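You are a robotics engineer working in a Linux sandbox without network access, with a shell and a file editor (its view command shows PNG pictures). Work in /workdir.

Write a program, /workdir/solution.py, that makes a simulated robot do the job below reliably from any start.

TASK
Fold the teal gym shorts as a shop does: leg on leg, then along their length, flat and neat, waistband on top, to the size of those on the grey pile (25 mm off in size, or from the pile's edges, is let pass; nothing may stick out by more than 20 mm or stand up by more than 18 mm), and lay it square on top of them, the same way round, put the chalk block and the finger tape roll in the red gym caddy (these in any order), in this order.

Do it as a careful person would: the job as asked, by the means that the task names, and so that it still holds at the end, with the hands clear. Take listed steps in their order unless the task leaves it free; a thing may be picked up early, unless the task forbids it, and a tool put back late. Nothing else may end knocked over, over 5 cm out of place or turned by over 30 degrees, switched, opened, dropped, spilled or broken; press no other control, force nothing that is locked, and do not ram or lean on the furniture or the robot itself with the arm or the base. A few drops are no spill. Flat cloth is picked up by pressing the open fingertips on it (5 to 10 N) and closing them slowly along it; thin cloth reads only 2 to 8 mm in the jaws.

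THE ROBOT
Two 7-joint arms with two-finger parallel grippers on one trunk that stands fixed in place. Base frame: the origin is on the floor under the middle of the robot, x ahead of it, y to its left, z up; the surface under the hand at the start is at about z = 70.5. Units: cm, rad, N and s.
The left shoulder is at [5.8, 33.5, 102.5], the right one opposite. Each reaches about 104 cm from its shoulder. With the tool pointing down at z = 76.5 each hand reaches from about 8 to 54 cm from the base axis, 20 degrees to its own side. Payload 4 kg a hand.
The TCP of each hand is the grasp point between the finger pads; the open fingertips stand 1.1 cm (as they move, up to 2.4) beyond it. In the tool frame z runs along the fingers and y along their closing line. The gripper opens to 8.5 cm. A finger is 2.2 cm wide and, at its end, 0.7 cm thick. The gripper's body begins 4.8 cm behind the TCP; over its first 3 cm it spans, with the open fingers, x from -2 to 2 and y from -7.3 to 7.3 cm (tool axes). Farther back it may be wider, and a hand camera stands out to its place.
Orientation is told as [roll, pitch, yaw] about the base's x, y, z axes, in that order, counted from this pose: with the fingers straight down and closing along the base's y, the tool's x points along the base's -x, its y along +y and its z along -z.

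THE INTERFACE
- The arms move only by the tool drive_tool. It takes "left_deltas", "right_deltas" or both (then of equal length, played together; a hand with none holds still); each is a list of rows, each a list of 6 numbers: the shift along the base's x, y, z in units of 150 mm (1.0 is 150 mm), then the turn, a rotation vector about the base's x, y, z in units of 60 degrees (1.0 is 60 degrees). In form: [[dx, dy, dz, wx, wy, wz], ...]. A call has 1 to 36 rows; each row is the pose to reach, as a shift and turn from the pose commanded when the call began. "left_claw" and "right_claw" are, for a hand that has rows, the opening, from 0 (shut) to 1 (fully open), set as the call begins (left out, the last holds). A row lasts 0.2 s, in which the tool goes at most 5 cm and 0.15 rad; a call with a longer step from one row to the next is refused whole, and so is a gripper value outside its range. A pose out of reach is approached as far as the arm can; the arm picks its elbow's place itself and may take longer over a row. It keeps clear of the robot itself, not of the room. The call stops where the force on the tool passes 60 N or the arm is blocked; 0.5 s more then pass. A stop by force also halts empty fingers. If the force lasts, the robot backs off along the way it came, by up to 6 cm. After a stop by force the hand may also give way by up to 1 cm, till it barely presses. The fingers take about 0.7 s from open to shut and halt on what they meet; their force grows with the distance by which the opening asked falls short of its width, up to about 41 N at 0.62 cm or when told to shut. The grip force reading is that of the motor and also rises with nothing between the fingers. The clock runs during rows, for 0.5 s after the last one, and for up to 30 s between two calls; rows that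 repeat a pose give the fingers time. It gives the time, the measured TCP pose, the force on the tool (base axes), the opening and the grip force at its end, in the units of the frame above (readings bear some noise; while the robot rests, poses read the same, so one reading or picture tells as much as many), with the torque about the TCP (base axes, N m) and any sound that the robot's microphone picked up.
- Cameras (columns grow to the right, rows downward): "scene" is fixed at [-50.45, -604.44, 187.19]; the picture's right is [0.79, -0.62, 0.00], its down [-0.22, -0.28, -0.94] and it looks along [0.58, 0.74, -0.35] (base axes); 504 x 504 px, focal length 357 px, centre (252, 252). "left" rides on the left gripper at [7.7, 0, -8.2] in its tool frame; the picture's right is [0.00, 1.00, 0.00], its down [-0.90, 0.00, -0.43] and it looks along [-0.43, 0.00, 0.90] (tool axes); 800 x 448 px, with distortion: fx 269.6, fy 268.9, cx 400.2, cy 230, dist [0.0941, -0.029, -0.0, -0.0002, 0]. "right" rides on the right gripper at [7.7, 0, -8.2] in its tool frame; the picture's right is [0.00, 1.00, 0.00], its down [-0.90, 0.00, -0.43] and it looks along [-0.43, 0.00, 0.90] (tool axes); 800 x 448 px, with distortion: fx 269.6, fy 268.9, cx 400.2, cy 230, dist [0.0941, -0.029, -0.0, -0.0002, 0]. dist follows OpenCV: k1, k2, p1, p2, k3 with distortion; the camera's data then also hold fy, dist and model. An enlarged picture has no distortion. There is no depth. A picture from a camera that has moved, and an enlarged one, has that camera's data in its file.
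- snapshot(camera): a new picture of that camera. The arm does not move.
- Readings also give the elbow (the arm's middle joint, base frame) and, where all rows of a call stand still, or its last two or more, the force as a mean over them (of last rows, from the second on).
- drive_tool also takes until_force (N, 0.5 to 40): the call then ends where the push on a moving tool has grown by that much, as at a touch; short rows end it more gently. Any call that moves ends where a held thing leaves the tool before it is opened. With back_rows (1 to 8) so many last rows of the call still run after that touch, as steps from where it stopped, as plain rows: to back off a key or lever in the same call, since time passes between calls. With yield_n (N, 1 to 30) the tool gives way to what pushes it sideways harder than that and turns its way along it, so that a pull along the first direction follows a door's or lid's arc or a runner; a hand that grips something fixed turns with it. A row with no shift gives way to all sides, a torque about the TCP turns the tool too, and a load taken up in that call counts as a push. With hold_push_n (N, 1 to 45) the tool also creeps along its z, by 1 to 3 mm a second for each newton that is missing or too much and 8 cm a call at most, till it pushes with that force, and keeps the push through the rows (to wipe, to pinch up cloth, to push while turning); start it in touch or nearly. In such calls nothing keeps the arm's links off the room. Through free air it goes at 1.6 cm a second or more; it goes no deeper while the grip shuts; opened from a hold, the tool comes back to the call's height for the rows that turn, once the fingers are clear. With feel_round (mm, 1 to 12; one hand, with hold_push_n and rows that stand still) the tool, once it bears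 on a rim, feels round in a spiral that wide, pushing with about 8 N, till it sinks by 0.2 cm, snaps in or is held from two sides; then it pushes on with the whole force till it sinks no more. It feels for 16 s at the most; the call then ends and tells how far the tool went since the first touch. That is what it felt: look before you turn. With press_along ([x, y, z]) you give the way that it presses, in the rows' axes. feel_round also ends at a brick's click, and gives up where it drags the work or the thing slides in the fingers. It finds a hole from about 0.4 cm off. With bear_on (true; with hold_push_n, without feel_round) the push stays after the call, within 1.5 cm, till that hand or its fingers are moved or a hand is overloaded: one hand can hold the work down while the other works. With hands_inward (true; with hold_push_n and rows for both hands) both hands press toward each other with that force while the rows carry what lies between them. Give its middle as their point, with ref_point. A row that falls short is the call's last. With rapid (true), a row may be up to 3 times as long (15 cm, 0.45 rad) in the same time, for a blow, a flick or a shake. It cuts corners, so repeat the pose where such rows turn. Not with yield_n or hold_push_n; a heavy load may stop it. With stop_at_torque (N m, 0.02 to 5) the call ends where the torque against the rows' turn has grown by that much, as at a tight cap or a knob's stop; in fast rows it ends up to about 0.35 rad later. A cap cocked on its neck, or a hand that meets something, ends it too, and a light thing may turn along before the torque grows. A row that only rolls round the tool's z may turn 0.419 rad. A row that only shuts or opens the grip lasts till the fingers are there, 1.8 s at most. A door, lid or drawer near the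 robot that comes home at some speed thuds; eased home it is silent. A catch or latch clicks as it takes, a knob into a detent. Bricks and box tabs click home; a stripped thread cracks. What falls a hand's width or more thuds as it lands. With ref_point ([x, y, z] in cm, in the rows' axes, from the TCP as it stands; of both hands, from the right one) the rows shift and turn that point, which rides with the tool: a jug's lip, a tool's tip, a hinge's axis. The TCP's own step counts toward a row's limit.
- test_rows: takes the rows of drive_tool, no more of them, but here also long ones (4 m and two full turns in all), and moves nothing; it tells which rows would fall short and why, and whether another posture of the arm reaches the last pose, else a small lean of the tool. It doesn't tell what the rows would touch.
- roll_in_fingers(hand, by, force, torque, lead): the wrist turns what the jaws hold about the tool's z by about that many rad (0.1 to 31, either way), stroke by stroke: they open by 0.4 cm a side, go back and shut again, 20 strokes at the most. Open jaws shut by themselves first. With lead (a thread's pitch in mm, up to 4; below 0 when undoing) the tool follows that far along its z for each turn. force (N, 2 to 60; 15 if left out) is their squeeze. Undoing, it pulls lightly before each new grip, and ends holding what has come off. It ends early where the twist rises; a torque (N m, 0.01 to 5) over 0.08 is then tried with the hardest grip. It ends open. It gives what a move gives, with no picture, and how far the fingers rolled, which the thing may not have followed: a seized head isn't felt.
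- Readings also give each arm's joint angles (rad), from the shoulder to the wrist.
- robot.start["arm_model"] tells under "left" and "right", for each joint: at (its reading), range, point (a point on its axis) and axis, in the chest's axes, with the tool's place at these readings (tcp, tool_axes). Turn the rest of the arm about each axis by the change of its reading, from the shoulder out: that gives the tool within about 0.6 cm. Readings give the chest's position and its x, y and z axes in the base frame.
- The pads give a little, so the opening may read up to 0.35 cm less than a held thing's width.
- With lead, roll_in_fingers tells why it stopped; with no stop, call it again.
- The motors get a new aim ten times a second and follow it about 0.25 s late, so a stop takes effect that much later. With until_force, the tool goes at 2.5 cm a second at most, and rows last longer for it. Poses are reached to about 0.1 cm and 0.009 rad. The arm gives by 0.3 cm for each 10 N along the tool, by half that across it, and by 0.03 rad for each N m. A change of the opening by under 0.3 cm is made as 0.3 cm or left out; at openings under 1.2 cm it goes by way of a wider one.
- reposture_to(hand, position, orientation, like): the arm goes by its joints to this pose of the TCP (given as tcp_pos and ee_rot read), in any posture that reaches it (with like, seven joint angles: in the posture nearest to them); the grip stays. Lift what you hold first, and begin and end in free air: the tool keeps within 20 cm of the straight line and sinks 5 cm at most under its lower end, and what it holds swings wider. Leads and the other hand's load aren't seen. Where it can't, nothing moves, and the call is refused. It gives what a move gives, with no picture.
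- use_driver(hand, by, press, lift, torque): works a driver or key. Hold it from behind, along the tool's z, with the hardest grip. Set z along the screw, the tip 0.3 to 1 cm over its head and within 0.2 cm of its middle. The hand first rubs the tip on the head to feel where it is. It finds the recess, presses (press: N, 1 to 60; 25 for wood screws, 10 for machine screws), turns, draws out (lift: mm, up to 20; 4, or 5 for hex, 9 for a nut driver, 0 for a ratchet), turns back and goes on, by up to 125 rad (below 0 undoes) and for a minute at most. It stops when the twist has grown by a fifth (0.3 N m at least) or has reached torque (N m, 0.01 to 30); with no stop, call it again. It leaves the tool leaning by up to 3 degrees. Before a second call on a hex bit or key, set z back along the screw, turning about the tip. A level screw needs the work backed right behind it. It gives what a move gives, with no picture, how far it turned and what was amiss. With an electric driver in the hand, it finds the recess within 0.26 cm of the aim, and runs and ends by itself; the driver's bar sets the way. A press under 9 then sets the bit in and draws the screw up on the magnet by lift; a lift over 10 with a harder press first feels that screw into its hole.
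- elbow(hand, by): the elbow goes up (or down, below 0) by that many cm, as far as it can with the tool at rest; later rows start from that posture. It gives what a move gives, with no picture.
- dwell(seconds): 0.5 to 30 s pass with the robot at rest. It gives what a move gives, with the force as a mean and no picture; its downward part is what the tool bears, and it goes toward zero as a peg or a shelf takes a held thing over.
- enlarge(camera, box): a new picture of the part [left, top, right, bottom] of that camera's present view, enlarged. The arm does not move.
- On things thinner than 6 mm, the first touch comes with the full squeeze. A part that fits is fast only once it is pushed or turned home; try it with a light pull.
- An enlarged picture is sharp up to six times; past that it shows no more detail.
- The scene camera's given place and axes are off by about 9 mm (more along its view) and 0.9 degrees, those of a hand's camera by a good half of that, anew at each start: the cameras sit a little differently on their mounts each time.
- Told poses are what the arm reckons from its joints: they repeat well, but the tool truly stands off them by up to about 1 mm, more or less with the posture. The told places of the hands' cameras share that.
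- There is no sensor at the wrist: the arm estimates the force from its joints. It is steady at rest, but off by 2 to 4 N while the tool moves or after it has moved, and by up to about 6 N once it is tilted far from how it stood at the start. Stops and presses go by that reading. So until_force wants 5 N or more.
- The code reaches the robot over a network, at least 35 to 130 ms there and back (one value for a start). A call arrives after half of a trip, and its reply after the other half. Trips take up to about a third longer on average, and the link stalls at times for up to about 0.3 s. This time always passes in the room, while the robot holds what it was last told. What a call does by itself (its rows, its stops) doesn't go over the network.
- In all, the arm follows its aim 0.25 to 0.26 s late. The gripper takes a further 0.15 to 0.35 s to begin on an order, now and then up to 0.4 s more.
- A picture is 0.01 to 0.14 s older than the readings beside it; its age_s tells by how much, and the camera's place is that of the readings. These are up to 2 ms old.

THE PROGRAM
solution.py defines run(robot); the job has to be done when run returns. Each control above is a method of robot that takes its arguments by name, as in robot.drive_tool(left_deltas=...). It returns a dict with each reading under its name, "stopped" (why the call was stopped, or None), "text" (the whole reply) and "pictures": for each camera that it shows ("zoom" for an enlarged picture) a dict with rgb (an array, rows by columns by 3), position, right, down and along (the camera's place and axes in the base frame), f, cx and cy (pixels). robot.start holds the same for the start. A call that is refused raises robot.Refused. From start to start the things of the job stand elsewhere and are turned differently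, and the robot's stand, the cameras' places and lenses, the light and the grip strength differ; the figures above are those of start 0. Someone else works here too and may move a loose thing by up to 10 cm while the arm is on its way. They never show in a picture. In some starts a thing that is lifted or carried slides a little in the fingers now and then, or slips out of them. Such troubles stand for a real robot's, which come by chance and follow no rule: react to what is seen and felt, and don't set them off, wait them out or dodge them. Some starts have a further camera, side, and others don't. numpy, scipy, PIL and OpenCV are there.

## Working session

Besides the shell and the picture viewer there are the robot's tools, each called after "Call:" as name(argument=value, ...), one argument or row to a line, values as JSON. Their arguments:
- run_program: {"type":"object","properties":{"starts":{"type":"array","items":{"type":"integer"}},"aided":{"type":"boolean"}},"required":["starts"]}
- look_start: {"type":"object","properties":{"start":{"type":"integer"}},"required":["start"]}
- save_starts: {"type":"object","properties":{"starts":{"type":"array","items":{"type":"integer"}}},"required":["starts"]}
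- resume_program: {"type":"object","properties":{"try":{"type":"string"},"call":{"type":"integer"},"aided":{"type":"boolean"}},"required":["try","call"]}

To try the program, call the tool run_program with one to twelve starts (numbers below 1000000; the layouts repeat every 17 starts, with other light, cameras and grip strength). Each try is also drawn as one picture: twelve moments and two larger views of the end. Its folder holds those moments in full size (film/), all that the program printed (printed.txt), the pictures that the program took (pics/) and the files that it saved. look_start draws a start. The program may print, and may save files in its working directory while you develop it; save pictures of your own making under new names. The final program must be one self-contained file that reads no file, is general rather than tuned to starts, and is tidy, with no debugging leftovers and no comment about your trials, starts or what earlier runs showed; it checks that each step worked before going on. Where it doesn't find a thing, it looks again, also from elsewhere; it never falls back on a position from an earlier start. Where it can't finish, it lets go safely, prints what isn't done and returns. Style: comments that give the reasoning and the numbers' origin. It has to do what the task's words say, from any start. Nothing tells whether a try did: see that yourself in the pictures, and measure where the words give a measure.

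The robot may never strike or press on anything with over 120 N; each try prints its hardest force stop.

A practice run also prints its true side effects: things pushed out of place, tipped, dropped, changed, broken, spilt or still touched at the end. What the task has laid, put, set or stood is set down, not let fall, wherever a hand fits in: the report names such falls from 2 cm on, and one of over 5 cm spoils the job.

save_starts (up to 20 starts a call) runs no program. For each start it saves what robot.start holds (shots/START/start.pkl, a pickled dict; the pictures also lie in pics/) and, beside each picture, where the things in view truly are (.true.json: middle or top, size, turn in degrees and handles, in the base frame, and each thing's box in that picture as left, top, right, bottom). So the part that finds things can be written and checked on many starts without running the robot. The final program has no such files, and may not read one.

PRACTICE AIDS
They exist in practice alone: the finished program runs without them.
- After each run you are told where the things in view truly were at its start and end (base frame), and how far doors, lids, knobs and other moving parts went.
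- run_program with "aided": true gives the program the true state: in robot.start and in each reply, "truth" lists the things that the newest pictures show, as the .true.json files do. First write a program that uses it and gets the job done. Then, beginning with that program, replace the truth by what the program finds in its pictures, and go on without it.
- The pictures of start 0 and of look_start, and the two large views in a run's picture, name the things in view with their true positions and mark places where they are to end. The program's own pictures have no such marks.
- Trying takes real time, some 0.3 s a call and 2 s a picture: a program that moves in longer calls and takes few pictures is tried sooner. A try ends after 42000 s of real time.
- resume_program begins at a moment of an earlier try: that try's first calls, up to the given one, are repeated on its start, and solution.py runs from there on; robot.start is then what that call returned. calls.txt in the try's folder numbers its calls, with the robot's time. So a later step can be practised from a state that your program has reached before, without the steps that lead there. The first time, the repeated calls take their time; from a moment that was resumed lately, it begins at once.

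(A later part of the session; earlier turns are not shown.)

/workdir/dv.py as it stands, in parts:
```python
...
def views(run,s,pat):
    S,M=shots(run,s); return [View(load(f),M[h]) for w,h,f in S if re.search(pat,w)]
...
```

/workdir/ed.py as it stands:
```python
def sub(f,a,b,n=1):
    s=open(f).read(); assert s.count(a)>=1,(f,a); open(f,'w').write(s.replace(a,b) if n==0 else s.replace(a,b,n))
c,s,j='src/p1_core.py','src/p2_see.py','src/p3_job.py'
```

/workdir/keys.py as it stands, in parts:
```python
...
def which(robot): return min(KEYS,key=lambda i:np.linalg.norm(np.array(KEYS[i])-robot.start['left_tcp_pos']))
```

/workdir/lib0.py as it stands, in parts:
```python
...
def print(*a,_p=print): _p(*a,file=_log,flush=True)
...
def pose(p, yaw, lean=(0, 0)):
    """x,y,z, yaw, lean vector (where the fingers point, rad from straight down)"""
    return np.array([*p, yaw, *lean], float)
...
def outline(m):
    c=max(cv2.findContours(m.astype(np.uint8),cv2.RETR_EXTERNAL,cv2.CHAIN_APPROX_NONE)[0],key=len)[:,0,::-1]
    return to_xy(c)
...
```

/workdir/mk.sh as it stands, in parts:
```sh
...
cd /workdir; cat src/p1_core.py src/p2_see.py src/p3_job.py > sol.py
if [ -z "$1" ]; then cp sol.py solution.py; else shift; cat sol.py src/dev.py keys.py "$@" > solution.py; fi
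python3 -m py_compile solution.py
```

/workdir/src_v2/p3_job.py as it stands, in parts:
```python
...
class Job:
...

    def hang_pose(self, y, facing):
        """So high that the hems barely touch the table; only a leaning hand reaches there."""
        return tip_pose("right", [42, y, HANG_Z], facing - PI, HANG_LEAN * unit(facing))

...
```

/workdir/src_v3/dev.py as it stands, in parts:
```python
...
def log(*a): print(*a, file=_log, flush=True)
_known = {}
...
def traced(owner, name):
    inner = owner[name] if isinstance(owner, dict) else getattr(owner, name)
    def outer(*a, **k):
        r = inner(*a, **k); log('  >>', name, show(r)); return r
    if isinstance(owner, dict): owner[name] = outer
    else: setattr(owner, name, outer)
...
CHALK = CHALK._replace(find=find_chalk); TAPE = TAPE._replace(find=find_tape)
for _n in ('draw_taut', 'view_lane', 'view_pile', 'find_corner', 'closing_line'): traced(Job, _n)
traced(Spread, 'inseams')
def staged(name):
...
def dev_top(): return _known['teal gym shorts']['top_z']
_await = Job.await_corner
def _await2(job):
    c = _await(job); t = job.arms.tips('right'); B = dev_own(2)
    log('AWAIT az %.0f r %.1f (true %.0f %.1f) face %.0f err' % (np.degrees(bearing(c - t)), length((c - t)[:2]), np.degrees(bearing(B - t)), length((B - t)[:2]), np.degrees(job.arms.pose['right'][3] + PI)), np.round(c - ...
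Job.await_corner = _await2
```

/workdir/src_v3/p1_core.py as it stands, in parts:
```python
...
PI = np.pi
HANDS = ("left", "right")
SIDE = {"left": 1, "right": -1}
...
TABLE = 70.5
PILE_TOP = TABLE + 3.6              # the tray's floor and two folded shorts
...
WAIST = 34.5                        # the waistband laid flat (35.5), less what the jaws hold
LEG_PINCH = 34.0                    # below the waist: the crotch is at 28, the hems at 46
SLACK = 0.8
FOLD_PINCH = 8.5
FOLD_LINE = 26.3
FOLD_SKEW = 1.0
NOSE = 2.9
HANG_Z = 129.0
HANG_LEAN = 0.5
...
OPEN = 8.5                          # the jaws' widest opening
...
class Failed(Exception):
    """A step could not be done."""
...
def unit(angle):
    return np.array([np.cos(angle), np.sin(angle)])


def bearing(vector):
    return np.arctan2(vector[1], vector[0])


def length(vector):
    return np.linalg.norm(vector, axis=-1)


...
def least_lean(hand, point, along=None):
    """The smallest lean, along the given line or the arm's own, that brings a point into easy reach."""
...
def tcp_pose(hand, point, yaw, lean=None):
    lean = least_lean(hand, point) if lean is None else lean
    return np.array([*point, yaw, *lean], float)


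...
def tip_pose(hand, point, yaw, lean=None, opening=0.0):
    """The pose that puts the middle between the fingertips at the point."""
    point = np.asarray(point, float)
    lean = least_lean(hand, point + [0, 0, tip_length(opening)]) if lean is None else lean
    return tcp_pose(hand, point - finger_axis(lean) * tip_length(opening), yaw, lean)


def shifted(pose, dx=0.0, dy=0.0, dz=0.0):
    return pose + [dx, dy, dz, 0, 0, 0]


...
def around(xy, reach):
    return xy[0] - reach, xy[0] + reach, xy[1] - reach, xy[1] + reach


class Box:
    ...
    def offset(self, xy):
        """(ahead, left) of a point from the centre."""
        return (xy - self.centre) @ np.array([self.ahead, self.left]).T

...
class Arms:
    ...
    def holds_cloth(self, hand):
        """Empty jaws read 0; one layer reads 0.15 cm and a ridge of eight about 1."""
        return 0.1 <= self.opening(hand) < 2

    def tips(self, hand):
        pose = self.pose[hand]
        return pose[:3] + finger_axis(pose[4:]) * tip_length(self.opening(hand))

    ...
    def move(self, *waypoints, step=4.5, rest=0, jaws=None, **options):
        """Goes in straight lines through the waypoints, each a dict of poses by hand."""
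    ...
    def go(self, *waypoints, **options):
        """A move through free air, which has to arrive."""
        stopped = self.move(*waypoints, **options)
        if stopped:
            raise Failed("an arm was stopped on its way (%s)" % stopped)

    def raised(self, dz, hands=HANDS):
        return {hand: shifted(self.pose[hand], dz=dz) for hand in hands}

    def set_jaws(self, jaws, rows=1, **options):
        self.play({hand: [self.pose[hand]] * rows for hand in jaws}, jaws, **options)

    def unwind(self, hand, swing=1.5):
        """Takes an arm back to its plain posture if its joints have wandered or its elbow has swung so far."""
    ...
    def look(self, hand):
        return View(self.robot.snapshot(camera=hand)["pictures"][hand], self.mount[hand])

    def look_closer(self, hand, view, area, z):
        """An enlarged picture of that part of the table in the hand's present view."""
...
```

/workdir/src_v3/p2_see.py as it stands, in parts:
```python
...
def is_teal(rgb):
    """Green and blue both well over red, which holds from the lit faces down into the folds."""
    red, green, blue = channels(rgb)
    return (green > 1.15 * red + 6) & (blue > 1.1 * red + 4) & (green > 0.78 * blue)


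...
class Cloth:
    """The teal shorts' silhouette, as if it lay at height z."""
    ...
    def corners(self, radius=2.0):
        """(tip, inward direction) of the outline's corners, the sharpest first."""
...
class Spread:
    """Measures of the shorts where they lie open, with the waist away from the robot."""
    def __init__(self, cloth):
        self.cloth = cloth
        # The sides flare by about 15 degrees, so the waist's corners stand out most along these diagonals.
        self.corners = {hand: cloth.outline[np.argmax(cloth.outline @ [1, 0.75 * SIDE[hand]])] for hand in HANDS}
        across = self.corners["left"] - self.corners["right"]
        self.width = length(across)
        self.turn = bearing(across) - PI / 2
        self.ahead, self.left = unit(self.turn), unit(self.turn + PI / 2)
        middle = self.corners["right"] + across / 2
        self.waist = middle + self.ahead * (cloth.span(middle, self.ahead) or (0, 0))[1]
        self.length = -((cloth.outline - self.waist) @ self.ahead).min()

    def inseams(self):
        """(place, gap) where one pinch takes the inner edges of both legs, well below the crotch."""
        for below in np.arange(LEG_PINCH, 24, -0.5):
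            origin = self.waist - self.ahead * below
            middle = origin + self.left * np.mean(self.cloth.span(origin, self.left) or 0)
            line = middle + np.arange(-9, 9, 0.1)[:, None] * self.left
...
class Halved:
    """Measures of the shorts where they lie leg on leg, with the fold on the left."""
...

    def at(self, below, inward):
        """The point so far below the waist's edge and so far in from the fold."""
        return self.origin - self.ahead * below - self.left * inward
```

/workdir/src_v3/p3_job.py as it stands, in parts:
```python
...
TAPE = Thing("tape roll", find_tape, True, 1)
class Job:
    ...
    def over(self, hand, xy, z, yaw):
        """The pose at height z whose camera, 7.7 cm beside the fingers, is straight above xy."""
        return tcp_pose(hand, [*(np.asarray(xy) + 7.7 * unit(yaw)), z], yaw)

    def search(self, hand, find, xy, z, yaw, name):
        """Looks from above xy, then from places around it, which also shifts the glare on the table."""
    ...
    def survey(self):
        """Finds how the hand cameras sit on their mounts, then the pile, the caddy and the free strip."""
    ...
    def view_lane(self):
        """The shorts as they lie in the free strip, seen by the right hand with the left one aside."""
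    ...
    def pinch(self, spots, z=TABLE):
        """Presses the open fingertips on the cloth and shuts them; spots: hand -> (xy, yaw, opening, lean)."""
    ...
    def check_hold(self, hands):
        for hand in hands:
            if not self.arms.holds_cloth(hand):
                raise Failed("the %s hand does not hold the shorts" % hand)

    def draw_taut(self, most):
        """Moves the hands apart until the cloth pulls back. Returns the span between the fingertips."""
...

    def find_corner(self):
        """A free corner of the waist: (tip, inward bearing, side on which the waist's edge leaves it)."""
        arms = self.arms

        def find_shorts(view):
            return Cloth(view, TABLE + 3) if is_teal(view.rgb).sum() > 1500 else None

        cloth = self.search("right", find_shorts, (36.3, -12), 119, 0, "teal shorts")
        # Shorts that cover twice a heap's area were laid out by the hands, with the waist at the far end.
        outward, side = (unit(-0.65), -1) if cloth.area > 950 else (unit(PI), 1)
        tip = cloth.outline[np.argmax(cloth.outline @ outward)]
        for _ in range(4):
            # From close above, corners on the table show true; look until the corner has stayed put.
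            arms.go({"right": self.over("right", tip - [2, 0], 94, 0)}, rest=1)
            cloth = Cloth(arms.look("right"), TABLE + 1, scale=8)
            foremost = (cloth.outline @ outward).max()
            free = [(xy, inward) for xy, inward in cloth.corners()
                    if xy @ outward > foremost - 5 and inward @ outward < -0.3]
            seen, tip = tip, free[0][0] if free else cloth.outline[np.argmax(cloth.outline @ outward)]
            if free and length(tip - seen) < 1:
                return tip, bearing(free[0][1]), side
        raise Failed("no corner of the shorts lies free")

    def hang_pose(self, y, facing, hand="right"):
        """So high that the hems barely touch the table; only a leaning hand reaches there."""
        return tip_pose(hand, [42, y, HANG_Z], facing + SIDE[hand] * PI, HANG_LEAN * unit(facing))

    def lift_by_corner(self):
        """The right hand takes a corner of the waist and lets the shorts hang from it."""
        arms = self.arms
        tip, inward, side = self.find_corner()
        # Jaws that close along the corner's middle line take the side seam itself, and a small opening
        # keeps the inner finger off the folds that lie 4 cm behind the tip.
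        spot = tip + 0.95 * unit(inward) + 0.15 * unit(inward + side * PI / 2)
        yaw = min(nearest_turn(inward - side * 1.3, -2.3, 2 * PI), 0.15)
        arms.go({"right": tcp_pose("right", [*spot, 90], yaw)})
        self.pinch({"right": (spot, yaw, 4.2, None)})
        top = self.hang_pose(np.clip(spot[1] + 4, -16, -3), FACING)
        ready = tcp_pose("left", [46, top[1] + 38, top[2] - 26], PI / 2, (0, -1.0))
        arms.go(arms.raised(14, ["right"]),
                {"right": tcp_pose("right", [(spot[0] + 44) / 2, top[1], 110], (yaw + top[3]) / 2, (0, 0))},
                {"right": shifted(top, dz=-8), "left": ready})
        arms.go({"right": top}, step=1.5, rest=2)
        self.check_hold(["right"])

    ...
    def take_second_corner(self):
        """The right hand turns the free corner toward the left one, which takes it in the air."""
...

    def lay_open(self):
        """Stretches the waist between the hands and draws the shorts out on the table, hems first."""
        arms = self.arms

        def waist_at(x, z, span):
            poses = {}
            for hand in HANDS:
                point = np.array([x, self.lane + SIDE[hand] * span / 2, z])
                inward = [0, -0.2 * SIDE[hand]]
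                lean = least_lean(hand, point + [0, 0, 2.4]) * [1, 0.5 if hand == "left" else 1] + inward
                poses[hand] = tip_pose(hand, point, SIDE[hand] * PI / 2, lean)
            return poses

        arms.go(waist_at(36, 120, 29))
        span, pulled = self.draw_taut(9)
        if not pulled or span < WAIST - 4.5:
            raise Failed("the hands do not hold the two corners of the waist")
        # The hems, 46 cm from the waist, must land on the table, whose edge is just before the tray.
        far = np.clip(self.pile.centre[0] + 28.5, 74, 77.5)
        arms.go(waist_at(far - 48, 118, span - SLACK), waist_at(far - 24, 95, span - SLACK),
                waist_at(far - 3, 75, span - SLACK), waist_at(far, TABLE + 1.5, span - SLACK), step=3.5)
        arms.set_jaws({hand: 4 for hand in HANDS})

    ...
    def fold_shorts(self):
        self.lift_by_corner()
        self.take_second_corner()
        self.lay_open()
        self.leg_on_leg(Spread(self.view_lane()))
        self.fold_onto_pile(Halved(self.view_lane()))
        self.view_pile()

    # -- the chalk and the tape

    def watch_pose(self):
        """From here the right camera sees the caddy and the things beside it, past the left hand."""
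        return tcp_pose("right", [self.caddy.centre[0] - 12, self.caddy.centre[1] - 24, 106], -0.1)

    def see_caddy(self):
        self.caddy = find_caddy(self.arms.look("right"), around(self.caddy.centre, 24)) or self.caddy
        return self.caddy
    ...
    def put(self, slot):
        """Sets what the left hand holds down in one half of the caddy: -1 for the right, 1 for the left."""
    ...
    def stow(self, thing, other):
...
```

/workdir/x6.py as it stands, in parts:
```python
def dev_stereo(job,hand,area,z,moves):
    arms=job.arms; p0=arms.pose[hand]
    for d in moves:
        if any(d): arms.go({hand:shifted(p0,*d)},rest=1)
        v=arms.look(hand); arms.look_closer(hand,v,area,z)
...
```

```bash
cd /workdir; cat > e1.py <<'E'
from ed import *
# ---- constants
sub(c,'''FOLD_LINE = 26.3
FOLD_SKEW = 1.0
NOSE = 2.9
''','''FOLD_LINE = 24.8
FOLD_SKEW = 0.6
NOSE = 2.4
WAIST_SHIFT = 1.2
TUG = 0
PAT_OPEN = 4.0
''')
# ---- seeing
sub(s,'''        self.length = -((cloth.outline - self.waist) @ self.ahead).min()
''','''        self.length = -((cloth.outline - self.waist) @ self.ahead).min()

    def is_open(self):
        """Flat, the shorts cover 2100 cm2; a pleat takes a little of that, a leg folded over much more."""
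        return (self.cloth.area > 1750 and abs(self.width - WAIST) < 3.5 and abs(self.length - LENGTH) < 4
                and abs(self.turn) < 0.3 and self.inseams() is not None)
''')
sub(s,'''    def at(self, below, inward):''','''    def is_halved(self):
        return (900 < self.cloth.area < 1350 and abs(self.box.size[0] - LENGTH) < 5 and 24 < self.box.size[1] < 33
                and abs(self.turn) < 0.3)

    def is_neat(self):
        """Half the shorts cover 1100 cm2, and a corner that is tucked under takes 60 or more of it."""
        return self.cloth.area > 1030 and self.box.size[1] < 31

    def at(self, below, inward):''')
sub(c,'''LEG_PINCH =''','''LENGTH = 46.0                       # from the waist's edge to the hems
LEG_PINCH =''')
# ---- job
t=open(j).read()
a=t.index("    def find_corner(self):"); b=t.index("    def hang_pose(")
t=t[:a]+'''    def find_corner(self, far):
        """A free corner at the cloth's far or near end: (tip, inward bearing, side of the waist's edge)."""
        arms = self.arms

        def find_shorts(view):
            return Cloth(view, TABLE + 3) if is_teal(view.rgb).sum() > 1500 else None

        cloth = self.search("right", find_shorts, (36.3, -12), 119, 0, "teal shorts")
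        outward, side = (unit(-0.65), -1) if far else (unit(PI), 1)
        tip = cloth.outline[np.argmax(cloth.outline @ outward)]
        for _ in range(4):
            # From close above, corners on the table show true; look until the corner has stayed put.
            arms.go({"right": self.over("right", tip - [2, 0], 94, 0)}, rest=1, jaws={"right": OPEN})
            cloth = Cloth(arms.look("right"), TABLE + 1, scale=8)
            foremost = (cloth.outline @ outward).max()
            free = [(xy, inward) for xy, inward in cloth.corners()
                    if xy @ outward > foremost - 5 and inward @ outward < -0.3]
            seen, tip = tip, free[0][0] if free else cloth.outline[np.argmax(cloth.outline @ outward)]
            if free and length(tip - seen) < 1:
                return tip, bearing(free[0][1]), side
        raise Failed("no corner of the shorts lies free")

'''+t[b:]
t=t.replace('''    def hang_pose(self, y, facing, hand="right"):''','''    def hang_pose(self, y, facing):''').replace('''tip_pose(hand, [42, y, HANG_Z], facing + SIDE[hand] * PI, HANG_LEAN''','''tip_pose("right", [42, y, HANG_Z], facing - PI, HANG_LEAN''')
t=t.replace('''    def lift_by_corner(self):''','''    def lift_by_corner(self, far):''').replace("self.find_corner()","self.find_corner(far)")
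t=t.replace('''{"right": shifted(top, dz=-8), "left": ready})''','''{"right": shifted(top, dz=-8), "left": ready}, jaws={"left": OPEN})''')
a=t.index("    def lay_open(self):"); b=t.index("    # -- the chalk and the tape")
t=t[:a]+'''    def waist_at(self, x, z, span):
        """Both hands so far apart across the free strip, their fingers leaning toward each other."""
        poses = {}
        for hand in HANDS:
            point = np.array([x, self.lane + SIDE[hand] * span / 2, z])
            lean = least_lean(hand, point + [0, 0, 2.4]) * [1, 0.5 if hand == "left" else 1] + [0, -0.2 * SIDE[hand]]
            poses[hand] = tip_pose(hand, point, SIDE[hand] * PI / 2, lean)
        return poses

    def draw_out(self, span):
        """Draws what hangs from the hands out along the free strip, lower end first, and lets go."""
        # The hems must land on the table, whose edge is just before the tray.
        far = np.clip(self.pile.centre[0] + 28.5, 74, 77.5)
        self.arms.go(*(self.waist_at(far - back, z, span)
                       for back, z in ((48, 118), (24, 95), (3, 75), (0, TABLE + 1.5))), step=3.5)
        self.arms.set_jaws({hand: 4 for hand in HANDS})

    def lay_open(self):
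        """Stretches the waist between the hands and lays the shorts open on the table."""
        self.arms.go(self.waist_at(36, 120, 29))
        span, pulled = self.draw_taut(9)
        if not pulled or span < WAIST - 4.5:
            raise Failed("the hands do not hold the two corners of the waist")
        self.draw_out(span - SLACK)

    def set_down(self):
        """Frees the hands of the shorts. Returns whether they hung from a hand and were drawn out."""
        arms = self.arms
        holding = [hand for hand in HANDS if arms.holds_cloth(hand) and arms.tips(hand)[2] > TABLE + 10]
        others = [hand for hand in HANDS if hand not in holding[-1:]]
        arms.set_jaws({hand: 4 for hand in others})
        arms.move({hand: shifted(arms.pose[hand], dy=10 * SIDE[hand] * len(holding[-1:]), dz=8) for hand in others})
        if holding:
            arms.go(self.waist_at(36, 120, 29))
            self.draw_out(29)
        return bool(holding)

    def leg_on_leg(self, waist, inseams, gap):
        """Lifts the shorts by two points of their middle line, so that the legs fall together, and lays them over."""
        arms = self.arms
        turn = bearing(waist - inseams)
        arms.go({"left": tcp_pose("left", [inseams[0], inseams[1] + 8, 92], PI),
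                 "right": tcp_pose("right", [waist[0] - 6, waist[1] - 6, 92], -0.1, (0.2, 0))})
        arms.unwind("left", swing=0.3)      # an elbow that is swung inward would meet the right arm
        self.pinch({"left": (inseams, PI + turn, min(gap + 5.5, OPEN), None),
                    "right": (waist, min(turn, 0.15), 5.5, least_lean("right", [*waist, 73], unit(turn)))})
        far, fold = waist[0], self.lane + 21

        def middle_at(y, z, span):
            # The right arm passes over the left hand, whose wrist therefore leans out of its way.
            aside = (0, -0.58 if z > 90 else -np.clip((15 - y) / 60, 0, 0.5))
            return {"left": tip_pose("left", [far - span, y, z], PI, aside),
                    "right": tip_pose("right", [far, y, z], 0)}

        span = length(waist - inseams)
        lifted = {"left": tip_pose("left", [*inseams, TABLE + 11], PI, (0, -0.4)), **arms.raised(11, ["right"])}
        arms.go(lifted, middle_at(fold - 20, 101, span), middle_at(fold - 30, 100, span), step=3.5)
        span = self.draw_taut(6)[0] - 0.5
        arms.go(middle_at(fold - 30, 96, span), middle_at(fold - 3, 73.5, span),
                middle_at(fold, TABLE + 1.3, span), step=3)
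        arms.set_jaws({hand: 3.5 for hand in HANDS})

    def fold_onto_pile(self, halved):
        """Lifts the shorts across their length, so that they fall in two, and lays them on the pile."""
        arms = self.arms
        self.pile = pile = self.search("left", find_pile, [max(self.pile.centre[0], 44), self.pile.centre[1] + 8],
                                       110, 1.5 * PI, "grey pile")
        outer = -halved.cloth.span(halved.at(FOLD_LINE, 0), halved.left)[0]
        grips = {"left": (FOLD_LINE - FOLD_SKEW, 2.5), "right": (FOLD_LINE + FOLD_SKEW, outer - 3)}
        yaws = {"left": 1.5 * PI, "right": -PI / 2}
        arms.go({hand: tcp_pose(hand, [*halved.at(*grips[hand]) + [0, 5 * SIDE[hand]], 92], yaws[hand])
                 for hand in HANDS})
        self.pinch({hand: (halved.at(*grips[hand]), yaws[hand] + halved.turn, FOLD_PINCH, (0, -0.22 * SIDE[hand]))
                    for hand in HANDS})

        def fold_at(ahead, height):
            """The hands so far ahead of their last place and so high over the pile."""
            poses = {}
            for hand, (below, inward) in grips.items():
                xy = pile.at(pile.size[0] / 2 - below + NOSE - 0.7 + ahead, pile.size[1] / 2 - 2.0 - inward)
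                point = np.array([*xy, PILE_TOP + height])
                if height < 10:
                    lean = -0.42 * SIDE[hand] * pile.left       # near the trunk the wrists need room
                else:
                    lean = 0.25 * pile.ahead if hand == "left" else None
                poses[hand] = tip_pose(hand, point, yaws[hand] + pile.turn, lean)
            return poses

        hanging = FOLD_LINE - NOSE
        arms.go(arms.raised(15), arms.raised(31), fold_at(hanging, hanging + 4), step=3.5, rest=2)
        self.check_hold(HANDS)
        arms.go(fold_at(hanging, hanging - 1), fold_at(2.5, 3), fold_at(0, 1.6), step=2.5)
        arms.set_jaws({hand: 3.5 for hand in HANDS})

    def fold_shorts(self):
        """Does whichever step the shorts' present look calls for, so that one that went wrong is done over."""
        cloth, far, laid_over = None, False, 0
        for _ in range(10):
            spread, halved = (Spread(cloth), Halved(cloth)) if cloth else (None, None)
            try:
                if spread and spread.is_open():
                    self.leg_on_leg(spread.waist - 3 * spread.ahead - WAIST_SHIFT * spread.left, *spread.inseams())
                    laid_over = 1
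                elif not (laid_over and halved.is_halved()):
                    self.lift_by_corner(far)
                    self.take_second_corner()
                    self.lay_open()
                    far, laid_over = True, 0
                elif laid_over < 3 and not halved.is_neat():
                    self.leg_on_leg(halved.at(3, 2), halved.at(LEG_PINCH, 2.5), 0)
                    laid_over += 1
                else:
                    self.fold_onto_pile(halved)
                    return
            except Failed as why:
                print("Trying again:", why)
                if self.set_down():
                    # The corner that was held now lies at the far end. If it fails a second time, it is
                    # likely a hem's, and the end that hung lowest from it is the waist's.
                    far, laid_over = not far, 0
            cloth = self.view_lane()
        raise Failed("the shorts could not be folded")

    def view_pile(self):
        """The outline of the folded shorts, as (ahead, left) from the middle of the pile."""
        arms = self.arms
        eye = self.over("left", [max(self.pile.centre[0], 40), self.pile.centre[1] + 5], 110, 1.5 * PI)
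        arms.move(arms.raised(8))
        arms.go({"left": eye, "right": self.watch_pose()}, rest=1)
        arms.set_jaws({hand: OPEN for hand in HANDS})
        return self.pile.offset(Cloth(arms.look("left"), PILE_TOP + 1.5, around(self.pile.centre, 35), scale=8).outline)

    def tug_legs(self, outline, short):
        """Draws the legs out to the pile's edge by their hems, where these show beside the waist."""
        arms, pile = self.arms, self.pile
        ahead = outline[np.argmax(outline @ [0.4, -1])][0] - 2.5
        edge = outline[np.abs(outline[:, 0] - ahead) < 1, 1].min()
        spot = pile.at(ahead, edge + 1.5)
        ready = {"right": tcp_pose("right", [*spot - 3 * pile.left, 90], -PI / 2 + pile.turn)}
        if TUG:
            pin = tip_pose("left", [*pile.at(outline[:, 0].max() - 4.5, 9), PILE_TOP + 1], 1.5 * PI + pile.turn, -0.3 * pile.left)
            arms.go({**ready, "left": shifted(pin, dz=8)}, jaws={"left": 0})
            arms.move({"left": pin})
            arms.set_jaws({"left": 0}, rows=4, hold_push_n=6, press_along=[0, 0, -1])
        else:
            arms.go(ready)
        lean = 0.2 * pile.left
        if TUG < 2:
            self.pinch({"right": (spot, -PI / 2 + pile.turn, 4, lean)}, PILE_TOP)
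            arms.move({"right": shifted(arms.pose["right"], *(-(short + 0.3) * pile.left), 0.7)}, step=0.7, rest=1)
            arms.set_jaws({"right": 4})
        else:
            down = tip_pose("right", [*spot, PILE_TOP + 1], -PI / 2 + pile.turn, lean, 4)
            arms.go({"right": shifted(down, dz=7)}, jaws={"right": 4})
            arms.move({"right": down})
            arms.set_jaws({"right": 4}, rows=4, hold_push_n=5, press_along=[0, 0, -1])
            arms.move({"right": shifted(arms.pose["right"], *(-(short + 0.3) * pile.left))}, step=0.5, hold_push_n=5, press_along=[0, 0, -1])

    def pat(self, ahead, left, turn):
        """Presses the folded shorts flat at one place, the fingertips side by side along the turn."""
        arms = self.arms
        down = tip_pose("left", [*self.pile.at(ahead, left), PILE_TOP + 1.4], self.pile.turn + turn + PI / 2, None, PAT_OPEN)
        above = shifted(down, dz=5.5)
        arms.go({"left": above}, jaws={"left": PAT_OPEN})
        arms.move({"left": down}, step=3)
        arms.set_jaws({"left": PAT_OPEN}, rows=4, hold_push_n=12, press_along=[0, 0, -1])
        if arms.move({"left": above}, step=3):      # the call ends early if the cloth clings for a moment
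            arms.go({"left": above}, step=3)

    def pat_places(self, outline):
        near, (far, left) = outline[:, 0].min(), outline.max(0)
        return [(near + 2.7, left - 4.5, PI / 2), (near + 2.7, left - 13.5, PI / 2), (near + 2.7, left - 22.5, PI / 2),
                (near + 8, left - 24, PI + 0.3), (near + 17, left - 21.3, PI + 0.3), (near + 15, left - 27, PI),
                (far - 5.5, left - 3, PI), (far - 15, left - 2.5, PI)]

'''+t[b:]
open(j,'w').write(t)
d='src/dev.py'
sub(d,"for _n in ('draw_taut', 'view_lane', 'view_pile',","for _n in ('draw_taut', 'view_lane', 'set_down',")
sub(d,"traced(Spread, 'inseams')","""_isopen = Spread.is_open
def _io(s):
    r = _isopen(s); log('SPREAD %s w %.1f l %.1f a %.0f turn %.2f' % (r, s.width, s.length, s.cloth.area, s.turn), s.inseams() if r else ''); return r
Spread.is_open = _io
_ishalved = Halved.is_halved
def _ih(h):
    r = _ishalved(h); log('HALVED', r, h.is_neat(), h.box.size, '%.0f turn %.2f' % (h.cloth.area, h.turn)); return r
Halved.is_halved = _ih
_vp = Job.view_pile
def _vp2(job):
    o = _vp(job); log('PACKET near/right', o.min(0), 'far/left', o.max(0), 'size', np.ptp(o, axis=0), 'pile', job.pile.size, 'top', _known.get('teal gym shorts', {}).get('top_z')); return o
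Job.view_pile = _vp2""")
sub(d,"""def _await2(job):
    c = _await(job);""","""def _await2(job):
    c = _await(job)
    if not _known: return c
    pass;""")
E
python3 e1.py
cat > x7.py <<'E'
_vl=Job.view_lane
def _vl2(job):
    c=_vl(job); lo,hi=c.outline.min(0)-3,c.outline.max(0)+3
    job.arms.look_closer('right',c.plan.view,(lo[0],hi[0],lo[1],hi[1]),72); return c
Job.view_lane=_vl2
def dev_main(robot):
    global TUG,FOLD_SKEW,WAIST_SHIFT,PAT_OPEN
    I=which(robot); k=I-5
    TUG=k%3; FOLD_SKEW=(0.6,0)[k//3%2]; WAIST_SHIFT=(0.8,1.6)[k//6]; PAT_OPEN=(4.0,0.0)[k%4==3]
    log('VAR',I,'tug',TUG,'skew',FOLD_SKEW,'shift',WAIST_SHIFT,'pat',PAT_OPEN)
    job=Job(robot); arms=job.arms
    job.survey(); job.fold_shorts()
    o=job.view_pile(); dev_stereo(job,'left',around(job.pile.centre,19),76,[(0,0,0)])
    short=max(30.6-np.ptp(o[:,1]),1.0)
    job.tug_legs(o,short); log('TUG',short)
    o=job.view_pile(); eye=arms.pose['left']; S=[(0,0,0),(10,4,-2),(3,11,0)]
    dev_stereo(job,'left',around(job.pile.centre,19),76,S)
    arms.go({'right':tcp_pose('right',[45,min(job.pile.centre[1]-45,-5),105],-0.1)})
    for rnd in range(2):
        T=[]
        for p in job.pat_places(o): job.pat(*p); arms.look('left'); T.append(dev_top())
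        log('FLAT',T)
        o=job.view_pile(); dev_stereo(job,'left',around(job.pile.centre,19),76,S)
        arms.go({'right':tcp_pose('right',[45,min(job.pile.centre[1]-45,-5),105],-0.1)})
    job.stow(CHALK,TAPE); job.stow(TAPE,CHALK)
E
./mk.sh dev x7.py; cat > t15.py <<'E'
from dv import *
for run,ss in (('016',(0,1,2,3,4,5,9,10,11)),('014',(0,2,3,7,10,11))):
  for s in ss:
    out=[]
    for v in views(run,s,'snaps view_lane')+views(run,s,'snaps search.*<find_corner')[:1]:
        c=Cloth(v,72); sp,h=Spread(c),Halved(c); out.append((int(sp.is_open()),int(h.is_halved()),int(h.is_neat()),int(c.area)))
    print(run,s,out)
E
python3 t15.py
```

```text
016 0 [(1, 0, 0, 1867), (0, 1, 1, 1131), (0, 0, 0, 423)]
016 1 [(1, 0, 0, 2026), (0, 1, 1, 1134), (0, 0, 0, 408)]
016 2 [(1, 0, 0, 1958), (0, 1, 1, 1111), (0, 0, 0, 408)]
016 3 [(1, 0, 0, 2099), (0, 1, 1, 1084), (0, 0, 0, 395)]
016 4 [(1, 0, 0, 2069), (0, 1, 1, 1037), (0, 0, 0, 400)]
016 5 [(1, 0, 0, 2074), (0, 1, 0, 1010), (0, 0, 0, 398)]
016 9 [(1, 0, 0, 2053), (0, 1, 1, 1056), (0, 0, 0, 406)]
016 10 [(1, 0, 0, 2071), (0, 1, 0, 995), (0, 0, 0, 412)]
016 11 [(1, 0, 0, 2099), (0, 1, 1, 1038), (0, 0, 0, 413)]
014 0 [(1, 0, 0, 1842), (0, 1, 1, 1119), (0, 0, 0, 422)]
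014 2 [(1, 0, 0, 2025), (0, 1, 1, 1111), (0, 0, 0, 407)]
014 3 [(1, 0, 0, 1932), (0, 1, 1, 1139), (0, 0, 0, 395)]
014 7 [(1, 0, 0, 1877), (0, 1, 1, 1112), (0, 0, 0, 394)]
014 10 [(1, 0, 0, 2020), (0, 1, 1, 1100), (0, 0, 0, 413)]
014 11 [(1, 0, 0, 2009), (0, 1, 1, 1105), (0, 0, 0, 413)]
```

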